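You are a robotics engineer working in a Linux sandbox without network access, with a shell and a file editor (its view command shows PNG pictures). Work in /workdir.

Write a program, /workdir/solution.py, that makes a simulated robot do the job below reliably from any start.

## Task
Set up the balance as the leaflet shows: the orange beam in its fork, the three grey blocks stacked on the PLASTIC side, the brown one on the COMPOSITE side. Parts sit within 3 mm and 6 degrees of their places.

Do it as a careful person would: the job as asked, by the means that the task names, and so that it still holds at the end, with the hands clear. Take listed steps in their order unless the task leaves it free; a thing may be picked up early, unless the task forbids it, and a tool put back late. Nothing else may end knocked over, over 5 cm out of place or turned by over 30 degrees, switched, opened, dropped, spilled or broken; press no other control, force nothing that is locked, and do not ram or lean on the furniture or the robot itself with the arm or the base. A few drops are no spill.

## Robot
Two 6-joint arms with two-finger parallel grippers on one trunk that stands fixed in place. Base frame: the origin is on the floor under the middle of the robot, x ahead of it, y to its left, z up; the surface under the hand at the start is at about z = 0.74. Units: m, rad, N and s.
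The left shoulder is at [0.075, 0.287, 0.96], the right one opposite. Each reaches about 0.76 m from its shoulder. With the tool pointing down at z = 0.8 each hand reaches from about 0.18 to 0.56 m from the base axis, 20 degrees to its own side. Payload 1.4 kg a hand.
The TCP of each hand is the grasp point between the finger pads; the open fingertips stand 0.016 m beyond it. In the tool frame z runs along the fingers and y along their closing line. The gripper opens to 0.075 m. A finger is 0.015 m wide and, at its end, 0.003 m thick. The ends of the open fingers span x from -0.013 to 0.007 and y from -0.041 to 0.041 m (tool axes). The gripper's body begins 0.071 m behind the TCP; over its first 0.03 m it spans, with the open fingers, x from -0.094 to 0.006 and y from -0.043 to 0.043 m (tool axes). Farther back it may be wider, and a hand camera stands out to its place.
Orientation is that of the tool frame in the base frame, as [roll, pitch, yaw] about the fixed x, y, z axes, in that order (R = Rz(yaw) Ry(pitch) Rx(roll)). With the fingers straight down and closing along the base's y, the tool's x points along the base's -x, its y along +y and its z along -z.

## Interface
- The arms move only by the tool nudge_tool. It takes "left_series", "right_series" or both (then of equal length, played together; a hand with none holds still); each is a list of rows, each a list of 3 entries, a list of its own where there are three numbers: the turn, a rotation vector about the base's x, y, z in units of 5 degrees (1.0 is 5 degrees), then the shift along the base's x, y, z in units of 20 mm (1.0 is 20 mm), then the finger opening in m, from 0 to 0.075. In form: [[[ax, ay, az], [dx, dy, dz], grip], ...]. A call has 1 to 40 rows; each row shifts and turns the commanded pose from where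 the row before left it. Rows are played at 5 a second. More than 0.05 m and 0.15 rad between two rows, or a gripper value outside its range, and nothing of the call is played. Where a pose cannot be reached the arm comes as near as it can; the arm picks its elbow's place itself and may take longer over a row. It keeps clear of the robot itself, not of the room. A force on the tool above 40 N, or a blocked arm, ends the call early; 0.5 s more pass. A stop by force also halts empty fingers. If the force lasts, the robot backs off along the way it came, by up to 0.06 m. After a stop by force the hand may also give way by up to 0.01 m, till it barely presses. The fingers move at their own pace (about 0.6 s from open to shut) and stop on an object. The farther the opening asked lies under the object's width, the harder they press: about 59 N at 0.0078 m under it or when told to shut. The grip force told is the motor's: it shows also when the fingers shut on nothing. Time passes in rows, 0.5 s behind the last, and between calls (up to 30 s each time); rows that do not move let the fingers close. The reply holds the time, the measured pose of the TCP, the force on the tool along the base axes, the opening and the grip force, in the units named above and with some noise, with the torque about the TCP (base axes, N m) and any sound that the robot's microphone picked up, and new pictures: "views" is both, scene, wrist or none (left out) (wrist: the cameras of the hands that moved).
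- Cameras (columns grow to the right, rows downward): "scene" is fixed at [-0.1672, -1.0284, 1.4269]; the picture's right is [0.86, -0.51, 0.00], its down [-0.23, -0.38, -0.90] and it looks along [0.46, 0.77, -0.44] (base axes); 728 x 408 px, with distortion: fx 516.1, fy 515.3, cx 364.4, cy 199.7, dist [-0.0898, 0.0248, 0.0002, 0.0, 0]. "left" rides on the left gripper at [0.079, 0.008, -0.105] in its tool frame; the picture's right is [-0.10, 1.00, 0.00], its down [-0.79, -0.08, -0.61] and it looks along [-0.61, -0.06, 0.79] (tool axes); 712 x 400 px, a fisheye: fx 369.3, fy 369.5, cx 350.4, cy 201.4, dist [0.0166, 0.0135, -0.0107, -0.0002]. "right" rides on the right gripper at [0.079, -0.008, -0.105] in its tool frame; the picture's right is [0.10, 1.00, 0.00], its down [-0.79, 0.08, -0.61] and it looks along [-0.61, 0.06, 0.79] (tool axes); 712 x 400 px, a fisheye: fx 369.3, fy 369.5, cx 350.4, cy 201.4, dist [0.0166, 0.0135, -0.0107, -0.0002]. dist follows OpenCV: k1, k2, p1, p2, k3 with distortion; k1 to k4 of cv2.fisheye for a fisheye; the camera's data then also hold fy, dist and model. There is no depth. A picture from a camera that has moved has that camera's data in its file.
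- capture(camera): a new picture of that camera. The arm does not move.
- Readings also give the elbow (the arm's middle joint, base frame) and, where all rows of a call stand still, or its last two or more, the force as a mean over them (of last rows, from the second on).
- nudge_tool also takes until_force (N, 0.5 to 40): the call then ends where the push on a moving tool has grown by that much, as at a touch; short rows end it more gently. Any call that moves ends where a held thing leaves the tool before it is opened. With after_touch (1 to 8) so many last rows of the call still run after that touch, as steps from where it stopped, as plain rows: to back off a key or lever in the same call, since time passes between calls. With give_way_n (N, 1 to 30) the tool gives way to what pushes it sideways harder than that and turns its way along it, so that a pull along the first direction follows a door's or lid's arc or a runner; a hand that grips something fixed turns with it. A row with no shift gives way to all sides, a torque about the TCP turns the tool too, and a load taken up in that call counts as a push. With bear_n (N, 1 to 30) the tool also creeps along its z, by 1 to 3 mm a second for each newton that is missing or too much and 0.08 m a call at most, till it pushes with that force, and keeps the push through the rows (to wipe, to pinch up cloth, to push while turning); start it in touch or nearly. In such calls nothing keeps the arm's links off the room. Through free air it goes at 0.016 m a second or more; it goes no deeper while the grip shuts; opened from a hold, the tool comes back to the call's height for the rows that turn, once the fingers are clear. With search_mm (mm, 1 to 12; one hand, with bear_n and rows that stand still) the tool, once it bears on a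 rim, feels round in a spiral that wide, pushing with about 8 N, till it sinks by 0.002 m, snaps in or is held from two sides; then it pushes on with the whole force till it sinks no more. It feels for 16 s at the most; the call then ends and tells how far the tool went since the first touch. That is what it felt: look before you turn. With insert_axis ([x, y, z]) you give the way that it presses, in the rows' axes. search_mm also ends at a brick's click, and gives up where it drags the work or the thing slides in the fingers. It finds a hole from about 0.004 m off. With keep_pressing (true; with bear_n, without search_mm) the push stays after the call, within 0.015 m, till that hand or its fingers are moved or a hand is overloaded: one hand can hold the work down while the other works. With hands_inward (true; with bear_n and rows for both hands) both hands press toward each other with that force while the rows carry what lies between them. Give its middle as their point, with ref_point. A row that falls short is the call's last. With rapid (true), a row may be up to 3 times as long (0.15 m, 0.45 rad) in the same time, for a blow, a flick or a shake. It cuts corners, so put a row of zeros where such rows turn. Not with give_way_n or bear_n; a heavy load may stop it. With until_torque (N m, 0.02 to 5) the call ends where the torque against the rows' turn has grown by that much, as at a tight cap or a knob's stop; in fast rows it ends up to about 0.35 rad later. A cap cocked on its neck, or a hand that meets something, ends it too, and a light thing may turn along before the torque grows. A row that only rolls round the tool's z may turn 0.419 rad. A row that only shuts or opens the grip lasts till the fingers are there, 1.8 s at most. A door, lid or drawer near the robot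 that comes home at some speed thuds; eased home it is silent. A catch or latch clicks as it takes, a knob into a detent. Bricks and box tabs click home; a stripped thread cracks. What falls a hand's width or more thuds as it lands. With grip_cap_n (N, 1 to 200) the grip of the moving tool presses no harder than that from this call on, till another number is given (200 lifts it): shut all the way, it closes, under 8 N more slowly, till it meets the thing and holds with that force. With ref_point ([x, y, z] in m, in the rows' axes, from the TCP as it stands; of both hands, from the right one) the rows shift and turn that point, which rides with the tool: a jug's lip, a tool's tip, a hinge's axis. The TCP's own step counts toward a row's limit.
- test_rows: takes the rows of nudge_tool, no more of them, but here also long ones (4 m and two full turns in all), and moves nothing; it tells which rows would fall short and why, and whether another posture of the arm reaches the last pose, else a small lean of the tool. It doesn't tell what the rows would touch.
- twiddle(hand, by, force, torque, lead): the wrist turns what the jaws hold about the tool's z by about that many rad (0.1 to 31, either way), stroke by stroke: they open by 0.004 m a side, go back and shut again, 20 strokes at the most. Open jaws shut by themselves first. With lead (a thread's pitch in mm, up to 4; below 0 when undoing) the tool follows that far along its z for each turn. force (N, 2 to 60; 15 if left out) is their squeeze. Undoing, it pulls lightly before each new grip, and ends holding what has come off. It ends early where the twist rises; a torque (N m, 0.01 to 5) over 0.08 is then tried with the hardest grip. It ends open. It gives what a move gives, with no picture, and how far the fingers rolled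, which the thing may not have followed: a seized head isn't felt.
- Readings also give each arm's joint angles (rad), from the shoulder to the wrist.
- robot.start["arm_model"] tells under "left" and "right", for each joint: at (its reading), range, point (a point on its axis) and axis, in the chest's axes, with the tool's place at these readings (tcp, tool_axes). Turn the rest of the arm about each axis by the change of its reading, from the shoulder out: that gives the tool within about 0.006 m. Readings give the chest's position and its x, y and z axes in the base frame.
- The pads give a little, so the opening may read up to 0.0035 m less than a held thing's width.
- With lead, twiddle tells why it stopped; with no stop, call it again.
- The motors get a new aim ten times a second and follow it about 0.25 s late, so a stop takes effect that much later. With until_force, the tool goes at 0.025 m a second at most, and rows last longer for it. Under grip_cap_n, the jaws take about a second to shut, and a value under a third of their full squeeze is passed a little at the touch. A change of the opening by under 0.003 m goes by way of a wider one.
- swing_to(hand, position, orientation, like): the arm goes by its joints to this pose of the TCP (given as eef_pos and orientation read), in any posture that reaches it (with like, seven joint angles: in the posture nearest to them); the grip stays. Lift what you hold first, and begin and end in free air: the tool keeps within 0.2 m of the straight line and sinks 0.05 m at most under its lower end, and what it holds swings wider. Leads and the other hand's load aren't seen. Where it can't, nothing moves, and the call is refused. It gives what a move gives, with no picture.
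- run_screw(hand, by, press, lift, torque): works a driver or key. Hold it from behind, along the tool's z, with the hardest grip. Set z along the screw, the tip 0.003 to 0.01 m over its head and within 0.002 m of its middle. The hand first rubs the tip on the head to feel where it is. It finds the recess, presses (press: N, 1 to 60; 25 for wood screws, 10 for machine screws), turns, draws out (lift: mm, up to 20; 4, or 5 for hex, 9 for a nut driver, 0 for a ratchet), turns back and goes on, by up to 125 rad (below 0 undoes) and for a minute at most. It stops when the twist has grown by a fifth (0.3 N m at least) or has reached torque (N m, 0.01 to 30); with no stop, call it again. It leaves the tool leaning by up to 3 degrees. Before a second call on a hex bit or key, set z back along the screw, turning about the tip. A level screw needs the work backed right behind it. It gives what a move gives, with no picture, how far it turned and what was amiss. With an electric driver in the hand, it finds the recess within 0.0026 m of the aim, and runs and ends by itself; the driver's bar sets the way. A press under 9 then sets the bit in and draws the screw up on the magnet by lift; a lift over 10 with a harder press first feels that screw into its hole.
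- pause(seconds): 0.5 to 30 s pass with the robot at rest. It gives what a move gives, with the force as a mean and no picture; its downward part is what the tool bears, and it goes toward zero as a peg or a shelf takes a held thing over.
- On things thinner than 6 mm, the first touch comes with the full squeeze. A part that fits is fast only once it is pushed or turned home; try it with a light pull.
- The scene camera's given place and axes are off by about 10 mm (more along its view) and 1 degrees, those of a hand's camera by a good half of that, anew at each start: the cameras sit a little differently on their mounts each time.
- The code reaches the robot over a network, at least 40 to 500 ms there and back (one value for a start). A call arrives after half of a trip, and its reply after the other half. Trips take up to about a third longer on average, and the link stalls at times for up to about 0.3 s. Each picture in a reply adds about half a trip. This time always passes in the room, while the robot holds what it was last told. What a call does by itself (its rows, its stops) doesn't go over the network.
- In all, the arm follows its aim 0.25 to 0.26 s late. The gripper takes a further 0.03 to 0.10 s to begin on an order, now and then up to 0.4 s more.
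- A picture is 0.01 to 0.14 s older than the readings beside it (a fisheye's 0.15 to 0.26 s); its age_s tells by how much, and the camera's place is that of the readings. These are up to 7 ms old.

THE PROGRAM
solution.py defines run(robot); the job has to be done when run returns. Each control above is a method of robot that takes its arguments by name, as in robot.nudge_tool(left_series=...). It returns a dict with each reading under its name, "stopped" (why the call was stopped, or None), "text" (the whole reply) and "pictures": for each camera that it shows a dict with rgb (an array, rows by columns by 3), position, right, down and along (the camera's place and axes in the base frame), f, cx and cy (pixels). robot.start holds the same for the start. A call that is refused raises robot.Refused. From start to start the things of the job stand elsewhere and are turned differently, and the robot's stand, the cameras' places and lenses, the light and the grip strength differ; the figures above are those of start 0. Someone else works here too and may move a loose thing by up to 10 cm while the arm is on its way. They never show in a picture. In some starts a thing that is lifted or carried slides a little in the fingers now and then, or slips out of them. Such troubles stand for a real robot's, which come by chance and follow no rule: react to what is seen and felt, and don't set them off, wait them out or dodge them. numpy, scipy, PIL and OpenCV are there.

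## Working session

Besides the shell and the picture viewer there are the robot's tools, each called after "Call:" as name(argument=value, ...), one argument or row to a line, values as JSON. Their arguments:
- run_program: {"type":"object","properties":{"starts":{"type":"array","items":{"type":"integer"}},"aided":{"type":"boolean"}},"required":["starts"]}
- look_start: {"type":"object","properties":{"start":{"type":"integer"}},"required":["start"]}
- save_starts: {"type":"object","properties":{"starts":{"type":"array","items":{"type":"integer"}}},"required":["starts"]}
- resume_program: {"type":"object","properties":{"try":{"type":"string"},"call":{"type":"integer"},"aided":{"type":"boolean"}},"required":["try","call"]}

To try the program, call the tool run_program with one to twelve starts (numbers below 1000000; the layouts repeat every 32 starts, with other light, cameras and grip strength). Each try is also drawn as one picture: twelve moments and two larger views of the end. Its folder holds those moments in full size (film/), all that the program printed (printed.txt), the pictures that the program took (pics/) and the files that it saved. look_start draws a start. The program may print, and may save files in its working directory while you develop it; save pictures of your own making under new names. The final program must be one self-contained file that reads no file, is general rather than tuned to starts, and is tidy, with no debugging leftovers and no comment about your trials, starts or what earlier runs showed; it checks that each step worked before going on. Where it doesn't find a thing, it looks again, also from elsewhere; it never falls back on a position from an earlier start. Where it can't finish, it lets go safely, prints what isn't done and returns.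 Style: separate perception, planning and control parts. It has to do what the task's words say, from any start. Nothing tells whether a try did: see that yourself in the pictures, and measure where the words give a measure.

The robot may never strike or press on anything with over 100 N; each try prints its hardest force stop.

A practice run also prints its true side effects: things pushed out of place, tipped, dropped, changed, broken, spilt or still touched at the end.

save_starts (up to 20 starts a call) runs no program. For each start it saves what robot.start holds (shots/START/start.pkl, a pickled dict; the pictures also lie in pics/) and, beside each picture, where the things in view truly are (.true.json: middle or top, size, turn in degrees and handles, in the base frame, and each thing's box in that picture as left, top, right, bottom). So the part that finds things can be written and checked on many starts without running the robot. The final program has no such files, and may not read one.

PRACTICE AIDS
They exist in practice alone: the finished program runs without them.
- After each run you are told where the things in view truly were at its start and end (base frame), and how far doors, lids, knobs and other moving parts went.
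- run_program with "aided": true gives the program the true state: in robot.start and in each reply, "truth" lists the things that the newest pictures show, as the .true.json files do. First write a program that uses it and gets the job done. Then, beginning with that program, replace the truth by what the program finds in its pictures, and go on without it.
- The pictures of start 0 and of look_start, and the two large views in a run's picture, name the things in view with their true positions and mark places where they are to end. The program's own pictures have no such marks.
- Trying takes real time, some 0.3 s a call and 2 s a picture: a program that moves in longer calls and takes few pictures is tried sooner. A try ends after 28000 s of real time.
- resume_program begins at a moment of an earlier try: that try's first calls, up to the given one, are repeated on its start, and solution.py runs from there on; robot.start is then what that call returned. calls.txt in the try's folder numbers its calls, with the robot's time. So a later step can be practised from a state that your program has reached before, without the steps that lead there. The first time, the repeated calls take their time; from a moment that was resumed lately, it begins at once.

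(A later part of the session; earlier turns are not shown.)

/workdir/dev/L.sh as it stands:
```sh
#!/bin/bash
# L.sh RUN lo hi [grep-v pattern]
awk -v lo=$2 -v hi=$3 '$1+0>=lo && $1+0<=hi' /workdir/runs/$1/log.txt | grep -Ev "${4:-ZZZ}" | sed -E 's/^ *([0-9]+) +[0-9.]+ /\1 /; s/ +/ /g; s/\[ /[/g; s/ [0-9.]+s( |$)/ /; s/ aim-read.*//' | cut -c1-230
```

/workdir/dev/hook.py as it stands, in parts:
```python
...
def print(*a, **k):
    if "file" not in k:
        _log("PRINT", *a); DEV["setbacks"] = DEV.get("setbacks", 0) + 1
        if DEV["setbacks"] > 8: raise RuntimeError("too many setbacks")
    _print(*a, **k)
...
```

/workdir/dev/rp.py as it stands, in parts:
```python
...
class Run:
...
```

```bash
cd /workdir && dev/L.sh 016_start24 198 224 "route" | sed -E 's/ st:.*\| beam/ beam/' | cut -c1-170; dev/L.sh 016_start10 186 330 "route|move|look|align"; dev/L.sh 016_start10 0 20 "move"
```

```text
198 look l [0.8 0. 1.3 0.2 -0.2 -0.2] beam [0.2 -1.7 0.5 0.1 3.7 0.1] inhand [0.7 0. -1. 0.3 0.3 0.3]
198 deliver left grey block 1 on the PLASTIC tray
200 look l [-0. -1.5 -1.3 0. -0. 0.3] beam [-0.6 -0.7 1. 0.4 3.8 0.4] inhand [1.3 0.4 -1.8 0.4 0.3 0.5]
201 move [-2.4 1.6 -1.3 0.2 0.5 -0. ]
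202 look l [-1. -0.1 -0.4 -0. -0.1 -0. ] beam [-0.7 -1.2 0.8 0.7 3.9 0.6] load [-3.1 1.5 25.3 0.7 1.1 -0.7] inhand [-0.2 0.2 -0.3 0.4 0.2 0.2]
203 move [-1.1 0.7 -1.5 -0.1 0.4 0.1]
204 look l [-0.1 0.7 -0.2 0. -0. -0. ] beam [-0.8 -1.2 0.8 0.6 3.8 0.5] load [-1.7 1.4 24. 0.6 0.5 -0.4] inhand [-0.4 0.2 0.2 0.5 0.1 0.3]
204 align True [-1.7 1.4 -1. 0.6 0.5 -0.4] 
204 put_in_tray left grey beam 
205 move [0.8 -0.1 -1. 0.3 -0.3 -0.1]
206 look l [-0.2 -0.4 0.2 0. -0.1 0.1] beam [-0.8 -1.1 0.7 0.6 3.8 0.5] load [-0.3 -1.9 14.7 -4.1 4. -0.1] inhand [-0.3 0.2 0.1 0.5 0. 0.3]
206 align True [1.2 -0.5 -1. 0.3 -0.3 -0.1] 
207 move [-0.5 1.1 0.1 0. 0. 0. ]
208 move [-0.2 -0.5 -0.3 0.1 -0.1 -0.1]
209 look l [-0.1 -0.2 0.2 -0.1 0.1 0. ] beam [-0.7 -0.8 0.5 0.5 3.8 0.4] load [1.2 0.9 6.4 -4.3 4.2 0. ] inhand [-0. 0.3 -0.1 0.4 0.1 0.3]
210 move [0.5 -0.1 0.5 -0.4 0.2 0. ]
211 look l [0.5 0.7 -0.3 -0.1 0.1 -0. ] beam [-0.8 -1. 0.6 0.3 3.8 0.5] load [2.7 0.5 1.3 0.2 0.5 -0.5] inhand [0.6 0.1 -1. 0.4 0.2 0.2]
212 move [0.3 0.7 0.2 0. 0. 0. ]
213 look l [-0. -0.2 -0.1 -0.1 -0. 0. ] beam [-0.8 -1.1 0.6 0.2 3.8 0.6] load [2.9 0.3 1.4 0.6 0.2 -0.7] inhand [0.9 -0. -1.4 0.2 0.3 0.1]
214 move [0.7 0.6 -0. 0. -0.1 0.1]
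215 look l [-0. 0.1 -0.1 -0.1 0. -0.1] beam [-0.9 -1.1 0.6 0.4 3.8 0.5] load [3.2 0.5 1.2 0.5 0.2 -0.4] inhand [1.2 -0.1 -1.9 0. 0.3 0.1]
216 move [0.6 -0.3 1.5 0. -0.1 -0. ]
216 PRINT Setback: the grey would not go to its place.
216 recover
217 deliver left grey block 1 on the PLASTIC tray
219 look l [0.7 0.1 0.6 0.1 -0.1 0.1] beam [-0.7 -1.6 0.8 0.7 3.9 0.7] load [-39.8 13.6 38.6 0.5 0.6 -0.3] inhand [-0. 0.1 -0.4 0.4 0.2 0. ]
220 move [0.4 -1.4 1.4 -0.1 -0.2 0. ]
221 look l [-0.6 -0.6 -0.7 0.1 -0.1 -0.1] beam [-0.7 -1.4 0.9 0.7 3.9 0.7] load [-0.4 -2. 27.6 0.2 0.4 -0.2] inhand [-0.4 0.1 0.2 0.4 0.1 0.1]
221 align True [-0.4 -2. 2.6 0.2 0.4 -0.2] 
221 put_in_tray left grey beam 
222 move [0.3 0.1 0.9 0.2 -0.4 -0.1]
223 look l [-0.3 0. 0.3 -0. 0.1 0. ] beam [-0.7 -1.4 0.8 0.7 3.9 0.6] load [-0.9 -1.2 16.6 -4.1 4.1 -0. ] inhand [-0.5 0.3 0.4 0.5 -0. 0.2]
223 align True [0.4 0.1 0.9 0.3 -0.2 -0. ] 
224 move [0.6 -0.2 0.9 -0.1 -0.2 0.1]
186 release left grey beam 
187 set_grip 55.0 -> 54.8 
191 inspect 3 placed be[-0.1 -1.1 1.5 -0. 3.9 -0.3] gr[0.5 1. -0.4 0. 0.3 -0. ] br[-0.5 -1.1 -0.1 0.5 -0.7 0.8] 
191 fetch grey block 2 on the PLASTIC tray
191 waiting_place [477.2 -128.7 750. ] -60 
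191 choose_pick right grey at [480.9 -154.5 750. ] grasp 0 turned 0 
199 take right grey 
200 set_grip 0.0 -> 44.1 
202 deliver right grey block 2 on the PLASTIC tray
202 waiting_place [477.2 -128.7 750. ] -60 
208 release right grey 
209 set_grip 55.0 -> 54.7 
211 fetch grey block 2 on the PLASTIC tray
211 choose_pick left grey at [475.5 -128.7 750. ] grasp 0 turned 0 
223 take left grey 
224 set_grip 0.0 -> 44.0 
226 deliver left grey block 2 on the PLASTIC tray
236 release left grey beam 
237 set_grip 55.0 -> 55.0 
241 inspect 4 placed be[-0.1 -0.9 1.2 0. 3.8 -0.3] gr[-0.6 0.2 -1.7 0.1 0.9 -0.1] br[-1.4 0. 0.9 0.8 -0.4 0.3] gr[-1.5 1.3 -0.2 -0.3 -0.6 -0.4] 
241 fetch grey block 3 on the PLASTIC tray
241 waiting_place [477.2 -128.7 750. ] -60 
241 choose_pick right grey at [511.4 -264.3 750. ] grasp 0 turned 180 
250 take right grey 
251 set_grip 0.0 -> 43.7 
253 deliver right grey block 3 on the PLASTIC tray
253 waiting_place [477.2 -128.7 750. ] -60 
258 release right grey 
259 set_grip 55.0 -> 54.8 
261 fetch grey block 3 on the PLASTIC tray
261 choose_pick left grey at [477.2 -129.5 750. ] grasp 0 turned 0 
272 take left grey 
273 set_grip 0.0 -> 43.8 
275 deliver left grey block 3 on the PLASTIC tray
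286 release left grey beam 
287 set_grip 55.0 -> 54.8 
291 inspect 3 placed be[-0.3 -1.1 1.2 0. 0.1 -0.2] gr[-0.6 0.2 -1.7 0.1 0.9 -0.1] br[-0.9 -0.7 0.4 0.7 -0.6 0.4] gr[-3.3 0.6 0.6 -0.6 0.2 -0.5] gr[-1.9 -4.8 0.8 -0.7 -0.3 0.2] 
291 fetch grey block 2 on the PLASTIC tray
291 waiting_place [592.6 312.5 750. ] 0 
291 choose_pick left grey at [601. 223.1 821.5] grasp 0 turned 0 
298 take left grey 
299 set_grip 0.0 -> 43.8 
301 deliver left grey block 2 on the PLASTIC tray
301 waiting_place [592.6 312.5 750. ] 0 
307 release left grey 
308 set_grip 55.0 -> 54.8 
310 fetch grey block 2 on the PLASTIC tray
310 choose_pick left grey at [600.7 230.8 808.9] grasp 0 turned 0 
318 take left grey 
319 set_grip 0.0 -> 43.9 
321 deliver left grey block 2 on the PLASTIC tray
4 survey 
6 look l [28.5 16.5 -1.9 -0. -3.2 0.4] st:0.92/569 be:0.98/266 gr:0.96/186 br:1.00/160 
8 look l [-2.6 -2.4 0.3 0.1 0.4 0.2] st:0.98/199 be:0.99/461 gr:0.97/186 br:0.95/186 le:0.94/108 
10 look l [2.8 -1.7 1.3 -0.5 -0.2 -0. ] st:0.98/131 be:1.00/454 gr:0.99/140 br:0.93/110 gr:0.92/160 
13 look r [18.2 7. -0. -0. 0.2 -4.2] st:0.90/585 gr:0.98/142 
15 look r [-3.9 0.2 -1.2 0.4 -0. -0. ] st:0.91/572 br:0.95/186 gr:0.97/121 
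17 look r [-2. 1.7 1.1 0.5 -0.3 0. ] st:0.93/265 be:0.99/456 gr:0.97/186 br:1.00/142 gr:0.99/175 gr:0.98/157 
18 fetch the beam in its fork
18 choose_pick left beam at [517. 485.1 812. ] grasp 12 turned 180 
18 route [263.3 407.6 1002.7] [263.3 407.6 1002.7] [417.6 577.4 850.8] -> [417.6 577.4 800.8] 
 File "solution.py", line 1535, in work
 self.advance()
 ~~~~~~~~~~~~^^
 File "solution.py", line 1518, in advance
 self.fetch(step)
 ~~~~~~~~~~^^^^^^
 File "solution.py", line 1606, in g
 t0 = time.process_time(); r = f(s, *a, **k)
 ~^^^^^^^^^^^^
 File "solution.py", line 1433, in fetch
 self.align(hand, hand.tool, lambda: tool(1), ROUGHLY, [thing])
 ~~~~~~~~~~^^^^^^^^^^^^^^^^^^^^^^^^^^^^^^^^^^^^^^^^^^^^^^^^^^^^
 File "solution.py", line 1606, in g
 t0 = time.process_time(); r = f(s, *a, **k)
 ~^^^^^^^^^^^^
 File "solution.py", line 1339, in align
 self.look(hand, *watched)
 ~~~~~~~~~^^^^^^^^^^^^^^^^
 File "solution.py", line 1333, in look
 raise Setback(f"the {hand.side} camera does not show the {unseen[0].name} where it should be")
<run_path>.Setback: the left camera does not show the grey where it should be

During handling of the above exception, another exception occurred:

Traceback (most recent call last):
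 File "solution.py", line 1624, in run
 try: _run(_Robot(robot))
 ~~~~^^^^^^^^^^^^^^^
 File "solution.py", line 1546, in run
 Job(robot).work()
 ~~~~~~~~~~~~~~~^^
 File "solution.py", line 1537, in work
 print(f"Setback: {setback}.")
 ~~~~~^^^^^^^^^^^^^^^^^^^^^^^^
 File "solution.py", line 1559, in print
 if DEV["setbacks"] > 8: raise RuntimeError("too many setbacks")
 ^^^^^^^^^^^^^^^^^^^^^^^^^^^^^^^^^^^^^^^
RuntimeError: too many setbacks
```

```bash
cd /workdir && dev/L.sh 016_start10 279 292 "route" | cut -c1-250; python - <<'E'
import sys;sys.path.insert(0,'dev')
from rp import *
R=Run('016_start10')
for o in R.obs:
    if 230<=o['n']<=241 or 284<=o['n']<=297: print(o['n'],[(t['name'][:2],[int(round(c*1e3)) for c in t['centre']],t['yaw'],t['tilt']) for t in o['truth'] if t['centre'][2]>0.76 and 'leaf' not in t['name'] and 'stand' not in t['name'] and 'comp' not in t['name']])
E
python dev/rp.py 016_start10 "[286,289,291,298]"
```

```text
279 move [-0.4 -0.1 -1. 0.1 0.4 0.1]
280 look l [-0.5 0.3 -0.3 0. -0.1 -0. ] st:0.96/335 be:1.00/256 br:0.95/39 gr:1.00/84 gr:1.00/121 | beam [-0.2 -1.4 1.1 0.3 3.8 -0.2] load [1.7 -0.1 23.8 0.1 0.9 0.1] inhand [0.5 -0. -1.7 -0.4 -0.3 -0.7]
280 align True [1.7 -0.1 -1.2 0.1 0.9 0.1] 
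281 move [1.4 -0.8 1.9 -0.3 -0.3 0.1]
282 move [0.2 -0.2 0.1 0. 0. 0. ]
283 look l [0.1 -0.6 0.4 -0.1 0.1 0.1] st:0.95/352 be:0.98/252 br:1.00/36 gr:1.00/62 gr:0.99/121 | beam [-0.1 -1.4 1. 0.3 3.8 -0.1] load [0.6 -0.7 6.6 -0.2 -0.2 0.3] inhand [0.6 -0. -1.9 -0.5 -0.3 -0.6]
283 align True [0.6 -0.7 -0.4 -0.2 -0.2 0.3] 
284 move [-0.9 -0.4 -1.5 0.1 -0.1 -0.3]
285 move [-0.8 -0.5 -0.1 0. 0.3 -0. ]
286 look l [-0.2 -0. -0.6 0.1 -0.2 0. ] st:0.96/363 be:0.96/269 br:1.00/37 gr:0.96/56 gr:0.98/121 | beam [-0.1 -1.4 0.9 0.3 3.9 -0.2] load [-0.9 -0.5 2.4 -0.1 -0.2 -0.1] inhand [0.7 0. -1.9 -0.4 -0.2 -0.6]
286 align True [-0.9 -0.5 0.6 -0.1 -0.2 -0.1] 
286 release left grey beam 
287 set_grip 55.0 -> 54.8 
288 move [-4.2 1.5 -0.9 0.4 -1. -0.1]
289 look l [0.6 -0. 1. 0. 0.1 0. ] st:0.92/364 be:0.97/258 br:1.00/55 gr:0.95/64 gr:0.94/125 | beam [-0.3 -1.1 1. 0.3 -0. -0.3]
291 look l [-0.3 -1. -1.3 -0.5 -0.3 -0.1] st:0.88/374 be:0.98/280 br:0.96/99 gr:1.00/140 | beam [-0.3 -1.1 1.2 0. 0.1 -0.2]
291 inspect 3 placed be[-0.3 -1.1 1.2 0. 0.1 -0.2] gr[-0.6 0.2 -1.7 0.1 0.9 -0.1] br[-0.9 -0.7 0.4 0.7 -0.6 0.4] gr[-3.3 0.6 0.6 -0.6 0.2 -0.5] gr[-1.9 -4.8 0.8 -0.7 -0.3 0.2] 
291 fetch grey block 2 on the PLASTIC tray
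291 waiting_place [592.6 312.5 750. ] 0 
291 choose_pick left grey at [601. 223.1 821.5] grasp 0 turned 0 Traceback (most recent call last):
  File "<stdin>", line 5, in <module>
KeyError: 'yaw'
```

View /tmp/a.png

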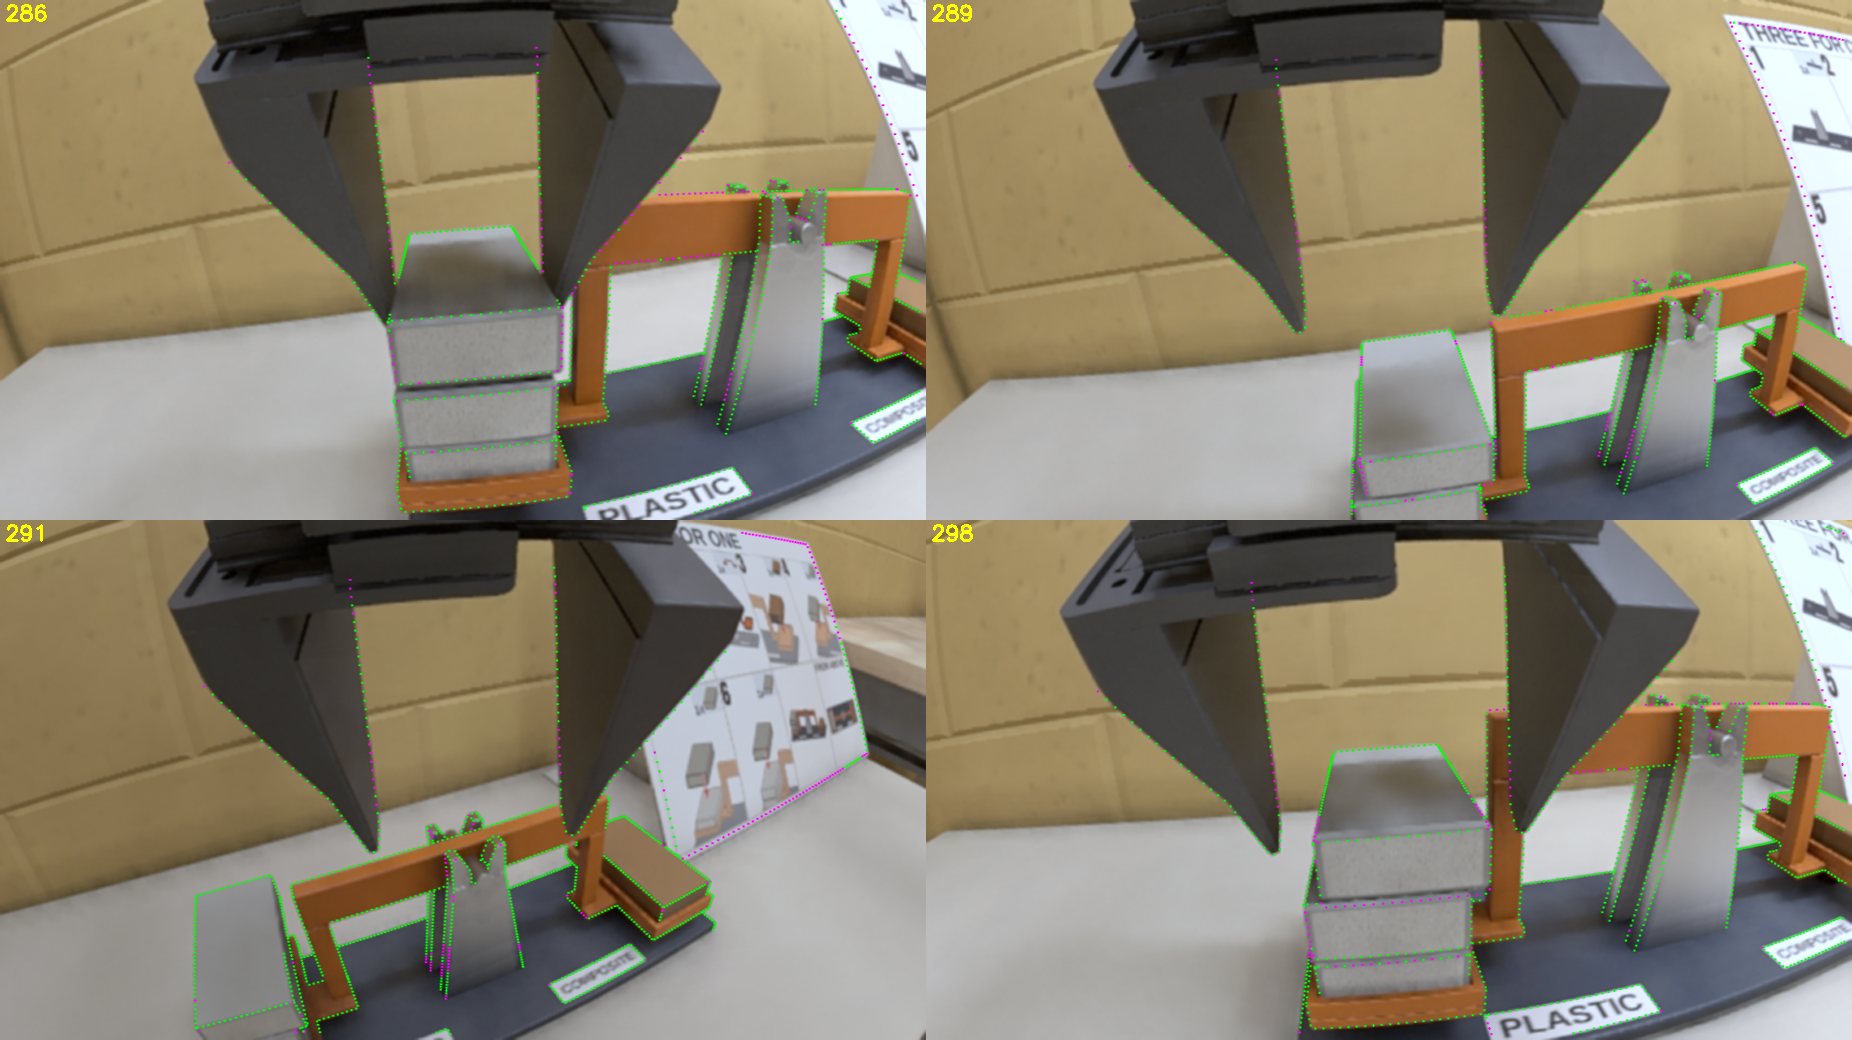

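```bash
cd /workdir && ls && wc -l src/* && cat build.sh && cat src/a_* src/b_*
```

```text
__pycache__
bak
build.sh
dev
pics
runs
shots
solution.py
src
start0
tab.py
  214 src/a_geometry.py
   65 src/b_shapes.py
  173 src/c_camera.py
  111 src/d_search.py
  125 src/e_arm.py
  210 src/f_scene.py
  230 src/g_plan.py
  159 src/h_hand.py
  285 src/i_job.py
 1572 total
#!/bin/bash
cd /workdir; cat src/*.py > solution.py
if [ "$1" != final ]; then cat dev/hook.py >> solution.py; fi
for f in "${@:2}"; do cat $f >> solution.py; done
python -m py_compile solution.py && wc -l solution.py
"""Sets up the balance: the beam in its fork, the brown block on the COMPOSITE tray, three grey ones on the PLASTIC tray."""
import collections
import functools
import itertools

import cv2
import numpy as np
from scipy.linalg import block_diag
from scipy.spatial import ConvexHull
from scipy.spatial.transform import Rotation

# ======================================================================================================================
# Geometry. Poses are 4 x 4 matrices in metres; shapes are written down in millimetres.
# ======================================================================================================================

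MM = 1e-3
DEG = np.pi / 180


def turn(vector):
    return cv2.Rodrigues(np.asarray(vector, float))[0]


def turn_vector(matrix):
    return Rotation.from_matrix(matrix[:3, :3]).as_rotvec()


def pose(position=(0, 0, 0), rotation=None):
    result = np.eye(4)
    result[:3, 3] = position
    if rotation is not None:
        result[:3, :3] = rotation
    return result


def raised(p, height):
    return shifted(p, (0, 0, height))


def flat_pose(x, y, z, yaw):
    return pose((x, y, z), turn((0, 0, yaw)))


def inverse(p):
    return pose(-p[:3, :3].T @ p[:3, 3], p[:3, :3].T)


def apply(p, points):
    """The points (rows) moved by one pose, or by each of many."""
    return points @ np.swapaxes(p[..., :3, :3], -1, -2) + p[..., None, :3, 3]


def shifted(p, offset):
    return pose(p[:3, 3] + offset, p[:3, :3])


def stepped(p, step):
    """The pose shifted and turned along its own axes."""
    return p @ pose(step[:3], turn(step[3:]))


def twist_between(start, end):
    """The inverse of stepped."""
    change = inverse(start) @ end
    return np.r_[change[:3, 3], turn_vector(change)]


def blend(start, end, share):
    return stepped(start, share * twist_between(start, end))


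def yaw_of(p):
    return np.arctan2(p[1, 0], p[0, 0])


def distance(a, b):
    return np.linalg.norm(a[:3, 3] - b[:3, 3])


def unit(vectors):
    return vectors / (np.linalg.norm(vectors, axis=-1, keepdims=True) + 1e-12)


def wrapped(angles):
    return (angles + np.pi) % (2 * np.pi) - np.pi


def tool_pose(position, heading=0.0, lean=0.0):
    """The fingers point down, then lean toward the heading; the camera trails behind them."""
    return pose(position, turn((0, 0, heading)) @ turn((0, -lean, 0)) @ np.diag([-1.0, 1.0, -1.0]))


def carried_over(covariance, frame):
    """A pose's covariance as it is for another frame that rides along with it."""
    slopes = np.array([twist_between(frame, stepped(np.eye(4), 1e-5 * step) @ frame) for step in np.eye(6)]).T / 1e-5
    return slopes @ covariance @ slopes.T


def twist(shift_mm, turn_deg=0):
    return np.r_[np.broadcast_to(shift_mm, 3) * MM, np.broadcast_to(turn_deg, 3) * DEG]


def spread(shift_mm, turn_deg):
    """The covariance of a pose, from its standard deviations along and about its own axes."""
    return np.diag(twist(shift_mm, turn_deg) ** 2)


class Solid:
    """A convex solid between two polygons. `look` tells how its edges show in a picture, None if they are not used."""

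    def __init__(self, lower, upper, look, rounding=0.0):
        n = len(lower)
        self.look, self.rounding = look, rounding * MM
        self.corners = np.vstack([lower, upper]) * MM
        faces = [[i, (i + 1) % n, (i + 1) % n + n, i + n] for i in range(n)] + [list(range(n)), list(range(n, 2 * n))]
        normals, offsets = [], []
        for face in faces:
            ring = self.corners[face]
            normal = unit(np.cross(ring, np.roll(ring, 1, 0)).sum(0))
            normal *= np.sign(normal @ (ring.mean(0) - self.corners.mean(0)))
            normals.append(normal)
            offsets.append(normal @ ring.mean(0))
        self.normals, self.offsets = np.array(normals), np.array(offsets)
        self.edges = [edge for i in range(n) for j in [(i + 1) % n]
                      for edge in ((i, j, i, n), (i + n, j + n, i, n + 1), (j, j + n, i, j))]

    def gap(self, points):
        """How far the points lie outside (below zero: inside)."""
        return (points @ self.normals.T - self.offsets).max(1)

    def hides(self, eye, points, margin):
        """Whether the solid, grown by the margin, cuts the lines from the eye to the points."""
        rate = (points - eye) @ self.normals.T
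        share = (self.offsets + margin - self.normals @ eye) / np.where(rate == 0, 1e-12, rate)
        return np.where(rate < 0, share, 0).max(1) < np.minimum(np.where(rate < 0, 1, share).min(1), 1)


def prism(polygon, axis, low, high, look=None, rounding=0.0):
    return Solid(*(np.insert(np.array(polygon, float), axis, level, 1) for level in (low, high)), look, rounding)


def rectangle(xs, ys):
    return [(xs[0], ys[0]), (xs[1], ys[0]), (xs[1], ys[1]), (xs[0], ys[1])]


def box(xs, ys, zs, look=None, rounding=0.0):
    return prism(rectangle(xs, ys), 2, *zs, look, rounding)


def circle(x, y, radius):
    return [(x + radius * np.cos(a), y + radius * np.sin(a)) for a in np.arange(10) * np.pi / 5]


class Shape:
    """Solids, with points spaced along the outer edges of their union."""

    def __init__(self, solids, spacing=2.5):
        self.solids = solids
        rows = []
        for solid in solids:
            for i, j, a, b in solid.edges:
                span = solid.corners[j] - solid.corners[i]
                count = max(1, int(np.linalg.norm(span) / MM / spacing))
                rows += [(solid.corners[i] + span * (k + 0.5) / count, unit(span), solid.normals[a], solid.normals[b],
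                          solid.look or "", solid.rounding) for k in range(count)]
        points, along, face_a, face_b, look, rounding = (np.array(column) for column in zip(*rows))
        outer = np.all([self.gap(points + 0.1 * MM * way) > 0
                        for way in (face_a + face_b, face_a - face_b, face_b - face_a)], 0)
        self.points, self.along, self.face_a, self.face_b, self.look, self.rounding = (
            column[outer] for column in (points, along, face_a, face_b, look, rounding))
        self.corners = np.vstack([solid.corners for solid in solids])
        self.low, self.high = self.corners.min(0), self.corners.max(0)
        self.probes = np.vstack([self.corners, self.points[::3], *(solid.corners.mean(0) for solid in solids)])

    def on_table(self, x, y, yaw):
        return flat_pose(x, y, TABLE - self.low[2], yaw)

    def gap(self, points):
        return np.min([solid.gap(points) for solid in self.solids], 0)

    def clearance(self, other, poses, enough=0.03):
        """The least gap to another shape over its poses in this shape's frame, counted up to `enough`."""
        least = enough
        for fixed, moved, frames in ((self, other, poses), (other, self, np.linalg.inv(poses))):
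            points = apply(frames, moved.probes).reshape(-1, 3)
            near = ((points > fixed.low - enough) & (points < fixed.high + enough)).all(1)
            least = fixed.gap(points[near]).min(initial=least)
        return least

    def hides(self, eye, points, margin, look=None):
        hidden = np.zeros(len(points), bool)
        for solid in self.solids:
            if look in (None, solid.look):
                hidden |= solid.hides(eye, points, margin)
        return hidden


class Body:
    """A shape at a pose that is given in its parent's frame, or with no parent in the room's."""

    def __init__(self, shape, local, parent=None, name=""):
        self.shape, self.local, self.parent, self.name = shape, local, parent, name
        self.lost = False  # a picture has shown that it is no longer there

    @property
    def pose(self):
        return self.parent.pose @ self.local if self.parent else self.local

    @property
    def lineage(self):
        return [self] + (self.parent.lineage if self.parent else [])

    def attach(self, parent):
        self.local, self.parent = inverse(parent.pose) @ self.pose if parent else self.pose, parent


# ======================================================================================================================
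# The shapes of the parts and of a hand
# ======================================================================================================================

TABLE = 0.74                          # height of the table top
BLOCK_SIZE = np.array([90, 45, 20])
TRAY_ARM = 125                        # from the beam's pin to the middle of a tray
TRAY_FLOOR, TRAY_RIM = -68, -61       # heights from the pin's axis
SEAT_HEIGHT = 98                      # of the seated pin's axis over the table
FULL_TILT = 4                         # degrees, of the beam when a tray rests on its bumper
FULL_OPENING = 75 * MM


def block_shape():
    return Shape([box(*np.outer(BLOCK_SIZE, (-0.5, 0.5)), "plain", 2)])


def beam_shape():
    """x runs along the beam and y along its pin; the origin is the middle of the pin."""
    solids = [box((-86.5, 86.5), (-5, 5), (-11, 11), "orange", 1.2), prism(circle(0, 0, 4), 1, -21, 21)]
    for end in (1, -1):
        solids += [box((end * 74.5, end * 86.5), (-5, 5), (TRAY_FLOOR, -11), "orange", 1.2),
                   box((end * 74.5, end * 98.5), (-12, 12), (-72, TRAY_FLOOR), "orange", 0.7),
                   box((end * 98.5, end * 151.5), (-49, 49), (-72, TRAY_RIM), "orange", 0.8)]
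    return Shape(solids)


def stand_shape():
    """x runs from PLASTIC to COMPOSITE and the labels lie at -y; the origin is on the table under the fork."""
    solids = [box((-160, 160), (-55, 55), (3.4, 11), "dark", 2.1), box((-160, 160), (-55, 55), (0, 3.5))]
    for side in (1, -1):
        solids += [prism([(-26, 11), (26, 11), (14, 94), (-14, 94)], 1, side * 8, side * 16, "plain", 0.45),
                   prism(circle(side * TRAY_ARM, 0, 8.1), 2, 11, 16.3, "dark"),
                   box((side * 33, side * 95), (-51, -35), (11.15, 11.35), "white")]
        solids += [prism([(way * x, z) for x, z in ((4.4, 94), (14, 94), (14, 112), (9.2, 112), (4.4, 101.5))],
                         1, side * 8, side * 16, "plain", 0.45) for way in (1, -1)]
    return Shape(solids)


def leaflet_shape():
    """A card that leans back toward +y; the origin is the middle of its lower edge."""
    return Shape([prism([(0, 0), (153, 264.5), (154, 264), (1, 0)], 0, -210, 210, "page")], spacing=8)


@functools.lru_cache(16)
def hand_shape(opening_mm):
    """The gripper in its tool frame, with the fingers so far apart."""
    sections = [(16, -3.5, 5.5, 0, 3), (-9.75, -28.6, 4.9, 0.7, 7.9), (-35, -55.1, 5.1, 3.3, 18.2), (-52, -65, 5.6, 0, 24.6)]
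    solids = [box((-85, 6), (-43, 43), (-90, -69))]
    for side in (1, -1):
        rings = [[(x, side * (opening_mm / 2 + y), z) for x, y in rectangle((front, back), (inner, outer))]
                 for z, front, back, inner, outer in sections]
        solids += [Solid(lower, upper, "dark") for lower, upper in zip(rings, rings[1:])]
        solids.append(box((-94, 7), (side * opening_mm / 2, side * (opening_mm / 2 + 25)), (-69, -52)))
    return Shape(solids)


FINGERTIP = np.array([5.5, 0, 16]) * MM  # the corner that is lowest when the tool leans
WRIST = Shape([box((-86, -2), (-42, 42), (-280, -90)), box((-2, 72), (-20, 20), (-135, -100)),
               box((72, 118), (-30, 30), (-140, -90))], spacing=5)  # with the camera and its bracket
BLOCK, BEAM, STAND, LEAFLET = block_shape(), beam_shape(), stand_shape(), leaflet_shape()
WEIGHTS = {"beam": 1.2, "brown": 0.6, "grey": 0.2}  # N
CENTRES = {BEAM: np.array([[0, 0, -45 * MM]]), BLOCK: np.zeros((1, 3))}  # of mass
```

```bash
cd /workdir && cat src/c_* src/d_*
```

```text
# ======================================================================================================================
# Perception: fitting the known shapes to the edges in a hand camera's picture
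# ======================================================================================================================

NEUTRAL = 160  # the level to which the table's colour is brought in all three channels


class View:
    """A fisheye picture with its lens model, taken by a camera that is a Body fixed to a hand."""

    def __init__(self, picture, camera):
        self.camera = camera
        self.focal = np.array([picture["f"], picture["fy"]])
        self.centre = np.array([picture["cx"], picture["cy"]])
        self.lens = np.array(picture["dist"])
        self.rgb = cv2.GaussianBlur(picture["rgb"].astype(np.float32), (0, 0), 0.7)
        self.size = np.array(self.rgb.shape[1::-1])
        sample = self.rgb[::4, ::4].reshape(-1, 3) + 1
        bright = sample[sample[:, 1] >= 0.6 * np.percentile(sample[:, 1], 90)]
        blueness = bright[:, 2] / bright[:, 0]
        self.rgb *= NEUTRAL / np.median(bright[blueness >= np.percentile(blueness, 60)], 0)
        spots = np.random.default_rng(0).uniform(0, self.size, (500, 2))
        grain = self.rises(spots, np.tile((1.0, 0.0), (500, 1)), np.full(500, "plain"), 2)[1]
        self.faintest = max(0.7, 3.5 * np.percentile(grain, 35))

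    def project(self, points):
        """The pixels of points in the camera's frame."""
        radius = np.hypot(points[..., 0], points[..., 1]) + 1e-12
        angle = np.arctan2(radius, points[..., 2])
        square = np.minimum(angle ** 2, 2.0)
        bent = angle * (1 + square * np.polyval(self.lens[::-1], square))
        return points[..., :2] * (bent / radius)[..., None] * self.focal + self.centre

    def frame_of(self, body):
        return inverse(self.camera.pose) @ body.pose

    def contains(self, pixels, border=4):
        return ((pixels > border) & (pixels < self.size - 1 - border)).all(-1)

    def colours(self, pixels):
        pixels = pixels.astype(np.float32)
        return cv2.remap(self.rgb, pixels[..., 0], pixels[..., 1], cv2.INTER_LINEAR, borderMode=cv2.BORDER_REPLICATE)

    def rises(self, pixels, normals, looks, reach):
        """Offsets (px) along each outward normal, how much the picture there looks like such an edge, and its contrast."""
        offsets = np.arange(-reach - 1, reach + 1.01, 0.5)
        line = pixels[:, None] + offsets[None, :, None] * normals[:, None]
        profile = np.mean([self.colours(line + k * normals[:, None, ::-1] * (-1, 1)) for k in (-3, -1.5, 0, 1.5, 3)], 0)
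        red, green, blue = np.moveaxis(profile, 2, 0)
        channels = np.array([profile.mean(2), red - blue, (red - green) / (red + green + 20)])
        shade, warmth, orange = (channels[..., 3:] - channels[..., :-3]) / 1.5
        rise = np.hypot(shade, 1.5 * warmth)
        by_look = {"orange": rise * (orange < -0.008), "dark": shade, "white": -shade, "page": warmth - shade}
        rise = np.select([looks[:, None] == look for look in by_look], list(by_look.values()), rise)
        return (offsets[3:] + offsets[:-3]) / 2, rise, shade / (channels[0, :, 3:] + channels[0, :, :-3] + 1)

    def edges(self, pixels, normals, looks, reach):
        """The offsets (px) of the strongest edges along each normal, and how much each counts."""
        offsets, rise, contrast = self.rises(pixels, normals, looks, reach)
        middle = rise[:, 1:-1]
        peaks = middle * ((middle > rise[:, :-2]) & (middle >= rise[:, 2:]) & (middle > self.faintest))
        best = np.argsort(-peaks, 1)[:, :2 + reach // 5]
        before, top, after = (np.take_along_axis(rise, best + k, 1) for k in range(3))
        found = offsets[best + 1] + 0.25 * np.clip((before - after) / np.minimum(before - 2 * top + after, -1e-6), -1, 1)
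        found += np.take_along_axis(contrast, best + 1, 1)  # a blurred edge shows shifted toward its dark side
        return found, np.sqrt(np.clip(np.take_along_axis(peaks, best, 1) / 8, 0, 1))

    def unhidden(self, body, points, bodies):
        """Which of these points on the body lie in the picture with nothing before them."""
        shown = self.contains(self.project(apply(self.frame_of(body), points)))
        for other in bodies:
            if other is not body and shown.any():
                margin = 1.0 * MM if self.camera.parent in other.lineage else -0.2 * MM
                shown[shown] = ~other.shape.hides(inverse(self.frame_of(other))[:3, 3],
                                                  apply(inverse(other.pose) @ body.pose, points[shown]), margin)
        return shown


def visible_edges(view, body, bodies):
    """The body's edge points that the picture should show: their numbers, places, pixels and outward directions, and how
    vague (m) each is; a rounded edge between two faces may show anywhere on its rounding."""
    shape, at = body.shape, view.frame_of(body)
    eye = inverse(at)[:3, 3]
    sight = unit(eye - shape.points)
    facing = np.array([(sight * shape.face_a).sum(1), (sight * shape.face_b).sum(1)])
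    outline = facing.min(0) < 0
    crease = (facing.min(0) > 0.12) & (shape.look == "plain")
    index = np.flatnonzero((shape.look != "") & (facing.max(0) > 0) & (outline | crease)
                           & (np.abs((sight * shape.along).sum(1)) < 0.97))
    index = index[view.unhidden(body, shape.points[index], bodies)]
    index = index[~shape.hides(eye, shape.points[index], -0.1 * MM)]
    points = shape.points[index]
    outward = unit(np.cross(shape.along[index], sight[index]))
    diagonal = (shape.face_a + shape.face_b)[index]
    outward *= np.sign((outward * diagonal).sum(1))[:, None]
    against_itself = shape.hides(eye, eye + 3 * (points + 1.0 * MM * outward - eye), 0, look="orange")
    points = points + shape.rounding[index, None] * (np.where(outline[index, None], outward, unit(diagonal)) - diagonal)
    index, points, outward = index[~against_itself], points[~against_itself], outward[~against_itself]
    vagueness = 0.15 * MM + 0.4 * shape.rounding[index] * crease[index]
    pixels = view.project(apply(at, points))
    tangent = unit(view.project(apply(at, points + 0.1 * MM * shape.along[index])) - pixels)
    normal = tangent[:, ::-1] * (-1, 1)
    normal *= np.sign((normal * (view.project(apply(at, points + 0.1 * MM * outward)) - pixels)).sum(1))[:, None]
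    return index, points, pixels, normal, vagueness


class Fit:
    """Moves the bodies that have a prior (a local pose and its covariance) till the targets' edges lie on the picture's.

    With `guesses`, it first tries that many random draws from the priors and goes on from the best.
    seen: how many edge points of each target are in view; match: the share of them that lie on an edge of the picture.
    """

    SEARCH, REFINE = (24, (6, 6, 4, 4, 2.5, 2.5, 1.5, 1.5, 1, 1)), (4, (1.5, 1, 0.7, 0.7))  # reach and tolerances (px)

    def __init__(self, view, targets, bodies, priors, guesses=0):
        self.view, self.targets, self.bodies, self.priors = view, targets, bodies, priors
        self.slots = {body: slice(6 * k, 6 * k + 6) for k, body in enumerate(priors)}
        self.stiffness = block_diag(*[np.linalg.inv(covariance) for _, covariance in priors.values()])
        if guesses:
            self._round(*self.SEARCH, guesses)
        for _ in range(2):
            self._round(*self.REFINE, 0)
        self.poses = {body: body.local for body in priors}

    def _linearised(self, body, reach):
        """For each edge point: its shift (px) by each free pose, how vague it is (px), and the edges found near it."""
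        view = self.view
        index, points, pixels, normals, vagueness = visible_edges(view, body, self.bodies)
        placed = apply(view.frame_of(body), points)
        pull = np.stack([((view.project(placed + 1e-5 * axis) - pixels) * normals).sum(1) / 1e-5 for axis in np.eye(3)], 1)
        slopes = np.zeros((len(points), len(self.stiffness)))
        for node, slot in self.slots.items():
            frame = view.frame_of(node)
            own = pull @ frame[:3, :3]
            sign = (node in body.lineage) - (node in view.camera.lineage)
            slopes[:, slot] = sign * np.c_[own, np.cross(apply(inverse(frame), placed), own)]
        edges = view.edges(pixels, normals, body.shape.look[index], reach) if len(points) else np.zeros((2, 0, 2 + reach // 5))
        return slopes, vagueness * np.linalg.norm(pull, axis=1), *edges

    def _round(self, reach, tolerances, guesses):
        parts = [self._linearised(body, reach) for body in self.targets]
        slopes, vagueness, found, weights = (np.concatenate(column) for column in zip(*parts))
        squares = np.einsum("ni,nj->nij", slopes, slopes).reshape(len(slopes), self.stiffness.size)
        strayed = np.concatenate([twist_between(mean, body.local) for body, (mean, _) in self.priors.items()])
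        draws = np.random.default_rng(0).multivariate_normal(-strayed, np.linalg.inv(self.stiffness), guesses)
        steps = np.vstack([0 * strayed, draws])
        finest = np.where(np.arange(len(steps)) % 2, 9, 2)[:, None]
        for tolerance in tolerances:
            scale = np.hypot(np.minimum(tolerance, finest), vagueness)
            miss = np.float32(found - (steps @ slopes.T)[..., None])
            near = np.float32(weights) * np.exp(np.float32(-0.5 / scale ** 2)[..., None] * miss ** 2)
            trust = 1 / (near.sum(2) + 0.3) / scale ** 2
            hessian = self.stiffness + ((trust * near.sum(2)) @ squares).reshape(-1, *self.stiffness.shape)
            gradient = (trust * (near * miss).sum(2)) @ slopes - (steps + strayed) @ self.stiffness
            steps = steps + np.linalg.solve(hessian, gradient[..., None])[..., 0]
        merits = np.sqrt(near.max(2)).sum(1) - np.einsum("ki,ij,kj->k", steps + strayed, self.stiffness, steps + strayed)
        best = merits.argmax()
        for body, slot in self.slots.items():
            body.local = stepped(body.local, steps[best, slot])
        self.covariance = {body: np.linalg.inv(hessian[best])[slot, slot] for body, slot in self.slots.items()}
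        hits = ((weights > 0) & (np.abs(miss[best]) < 0.8 + 2 * vagueness[:, None])).any(1)
        self.seen = {body: len(part[0]) for body, part in zip(self.targets, parts)}
        self.match = {body: part.sum() / max(len(part), 1)
                      for body, part in zip(self.targets, np.split(hits, np.cumsum(list(self.seen.values()))))}
        self.merit = hits.sum() - 0.4 * len(hits)


def set_poses(poses):
    for body, local in poses.items():
        body.local = local


# ======================================================================================================================
# Perception: searching a picture for things that lie on the table
# ======================================================================================================================

def patch(xs, ys):
    """Points (m) that fill a rectangle or a line given in mm."""
    xs, ys = (np.linspace(a, b, int(abs(b - a)) + 1) for a, b in (xs, ys))
    return np.stack(np.meshgrid(xs, ys), -1).reshape(-1, 2) * MM


def mirrored(*patches):
    return np.vstack([points * (x, y) for points in patches for x in (1, -1) for y in (1, -1)])


# What each thing shows when seen from above: (cue, height over the table in mm, points, weight).
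MARKS = {
    BLOCK: [("edge along x", 20, mirrored(patch((0, 40), (22.5, 22.5))), 0.5),
            ("edge along y", 20, mirrored(patch((45, 45), (0, 18))), 0.5),
            ("edge", 20, mirrored(patch((0, 36), (0, 14))), -0.7)],
    BEAM: [("orange", 8, mirrored(patch((102, 148), (0, 45))), 0.7),
           ("orange", 76, mirrored(patch((0, 80), (0, 4))), 0.3),
           ("orange", 8, mirrored(patch((160, 170), (0, 60)), patch((100, 160), (58, 68))), -0.4)],
    STAND: [("navy", 10, mirrored(patch((0, 155), (0, 50))), 1.0),
            ("navy", 10, mirrored(patch((0, 190), (65, 85)), patch((170, 190), (0, 65))), -0.7)],
    LEAFLET: [("edge along x", 0, patch((-205, 205), (0, 0)), 0.4)]
    + [("edge along y", height, np.vstack([patch((x, x), (0.58 * height - 5, 0.58 * height + 5)) for x in (-210, 210)]), 0.15)
       for height in (15, 45, 75, 105)],
}


class TopView:
    """The picture as it would lie on level planes over the table, without what the known bodies hide."""

    CELL = 2.5 * MM
    XS, YS = np.arange(0.15, 0.98, CELL), np.arange(-0.8, 0.85, CELL)

    def __init__(self, view, bodies):
        self.view = view
        self.free = np.ones(view.rgb.shape[:2], np.float32)
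        for body in bodies:
            for solid in body.shape.solids:
                dense = np.vstack([np.linspace(solid.corners[i], solid.corners[j], 6) for i, j, _, _ in solid.edges])
                placed = apply(view.frame_of(body), dense)
                if (placed[:, 2] > 0).any():
                    hull = cv2.convexHull(view.project(placed[placed[:, 2] > 0]).astype(np.int32))
                    cv2.fillConvexPoly(self.free, hull, 0)
        self.free = cv2.erode(self.free, np.ones((7, 7)))
        self.layer = functools.cache(self._layer)

    def _layer(self, height):
        grid = np.stack(np.meshgrid(self.XS, self.YS, [TABLE + height * MM], indexing="ij"), -1)[:, :, 0]
        pixels = self.view.project(apply(inverse(self.view.camera.pose), grid)).astype(np.float32)
        valid = cv2.erode(cv2.remap(self.free, pixels, None, cv2.INTER_NEAREST), np.ones((3, 3)))
        rgb = self.view.colours(pixels) + 5
        shade = np.log(rgb.mean(2))
        return rgb, valid, [cv2.Sobel(shade, -1, 1 - axis, axis, scale=1 / 8) for axis in (1, 0)]

    def bare_table(self):
        """The points of the table's plane that show its colour."""
        rgb, valid, _ = self.layer(0)
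        shade = np.log(rgb / NEUTRAL)
        i, j = np.nonzero((valid > 0) & (np.abs(shade).max(2) < 0.35) & (np.ptp(shade, axis=2) < 0.13))
        return np.c_[self.XS[i], self.YS[j], np.full(len(i), TABLE)]

    def cue(self, name, height, yaw):
        rgb, valid, (slope_x, slope_y) = self.layer(height)
        red, green, blue = np.moveaxis(rgb, 2, 0)
        if name == "orange":
            return valid * np.clip(((red - green) / (red + green) - 0.2) / 0.1, -0.3, 1)
        if name == "navy":
            return valid * np.clip(np.minimum(blue / red - 1.1, 0.6 - green / NEUTRAL) / 0.12, -0.3, 1)
        if name == "edge":
            return valid * np.clip(np.hypot(slope_x, slope_y) / 0.03 - 0.3, 0, 1)
        across = yaw + (np.pi / 2 if name == "edge along x" else 0)
        slope = np.abs(slope_x * np.float32(np.cos(across)) + slope_y * np.float32(np.sin(across)))
        return valid * cv2.dilate(np.clip((slope - 0.5 * np.hypot(slope_x, slope_y)) / 0.012, 0, 1), np.ones((2, 2)))

    def candidates(self, shape, yaws, count, least=0.35):
        """The poses on the table at which the shape's marks fit best."""
        scores = []
        for yaw in yaws:
            score = 0
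            for name, height, points, weight in MARKS[shape]:
                cells = np.round(points @ turn((0, 0, yaw))[:2, :2].T / self.CELL).astype(int)
                half = np.abs(cells).max()
                kernel = np.zeros((2 * half + 1, 2 * half + 1), np.float32)
                np.add.at(kernel, tuple((cells + half).T), weight / len(points))
                score = score + cv2.filter2D(self.cue(name, height, yaw), -1, kernel, borderType=cv2.BORDER_CONSTANT)
            scores.append(score)
        best, found = np.max(scores, 0), []
        while len(found) < count and best.max() > least:
            i, j = np.unravel_index(best.argmax(), best.shape)
            found.append(shape.on_table(self.XS[i], self.YS[j], yaws[np.argmax([score[i, j] for score in scores])]))
            cv2.circle(best, (int(j), int(i)), 6, -1, -1)
        return found


def block_colour(view, block, bodies):
    """"grey" or "brown" by the block's upper face, None where that is not plainly one of them."""
    points = np.insert(mirrored(patch((0, 36), (0, 15)))[::23], 2, block.shape.high[2], 1)
    points = points[view.unhidden(block, points, bodies)]
    if len(points) < 20:
        return None
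    colours = view.colours(view.project(apply(view.frame_of(block), points))[None])[0]
    red, green, blue = np.median(colours, 0)
    if np.percentile(np.abs(colours[:, 1] - green), 90) > 0.12 * green or green < 0.25 * NEUTRAL:
        return None
    warmth = (red - blue) / (red + blue)
    return "grey" if abs(warmth) < 0.1 else "brown" if 0.17 < warmth < 0.45 else None
```

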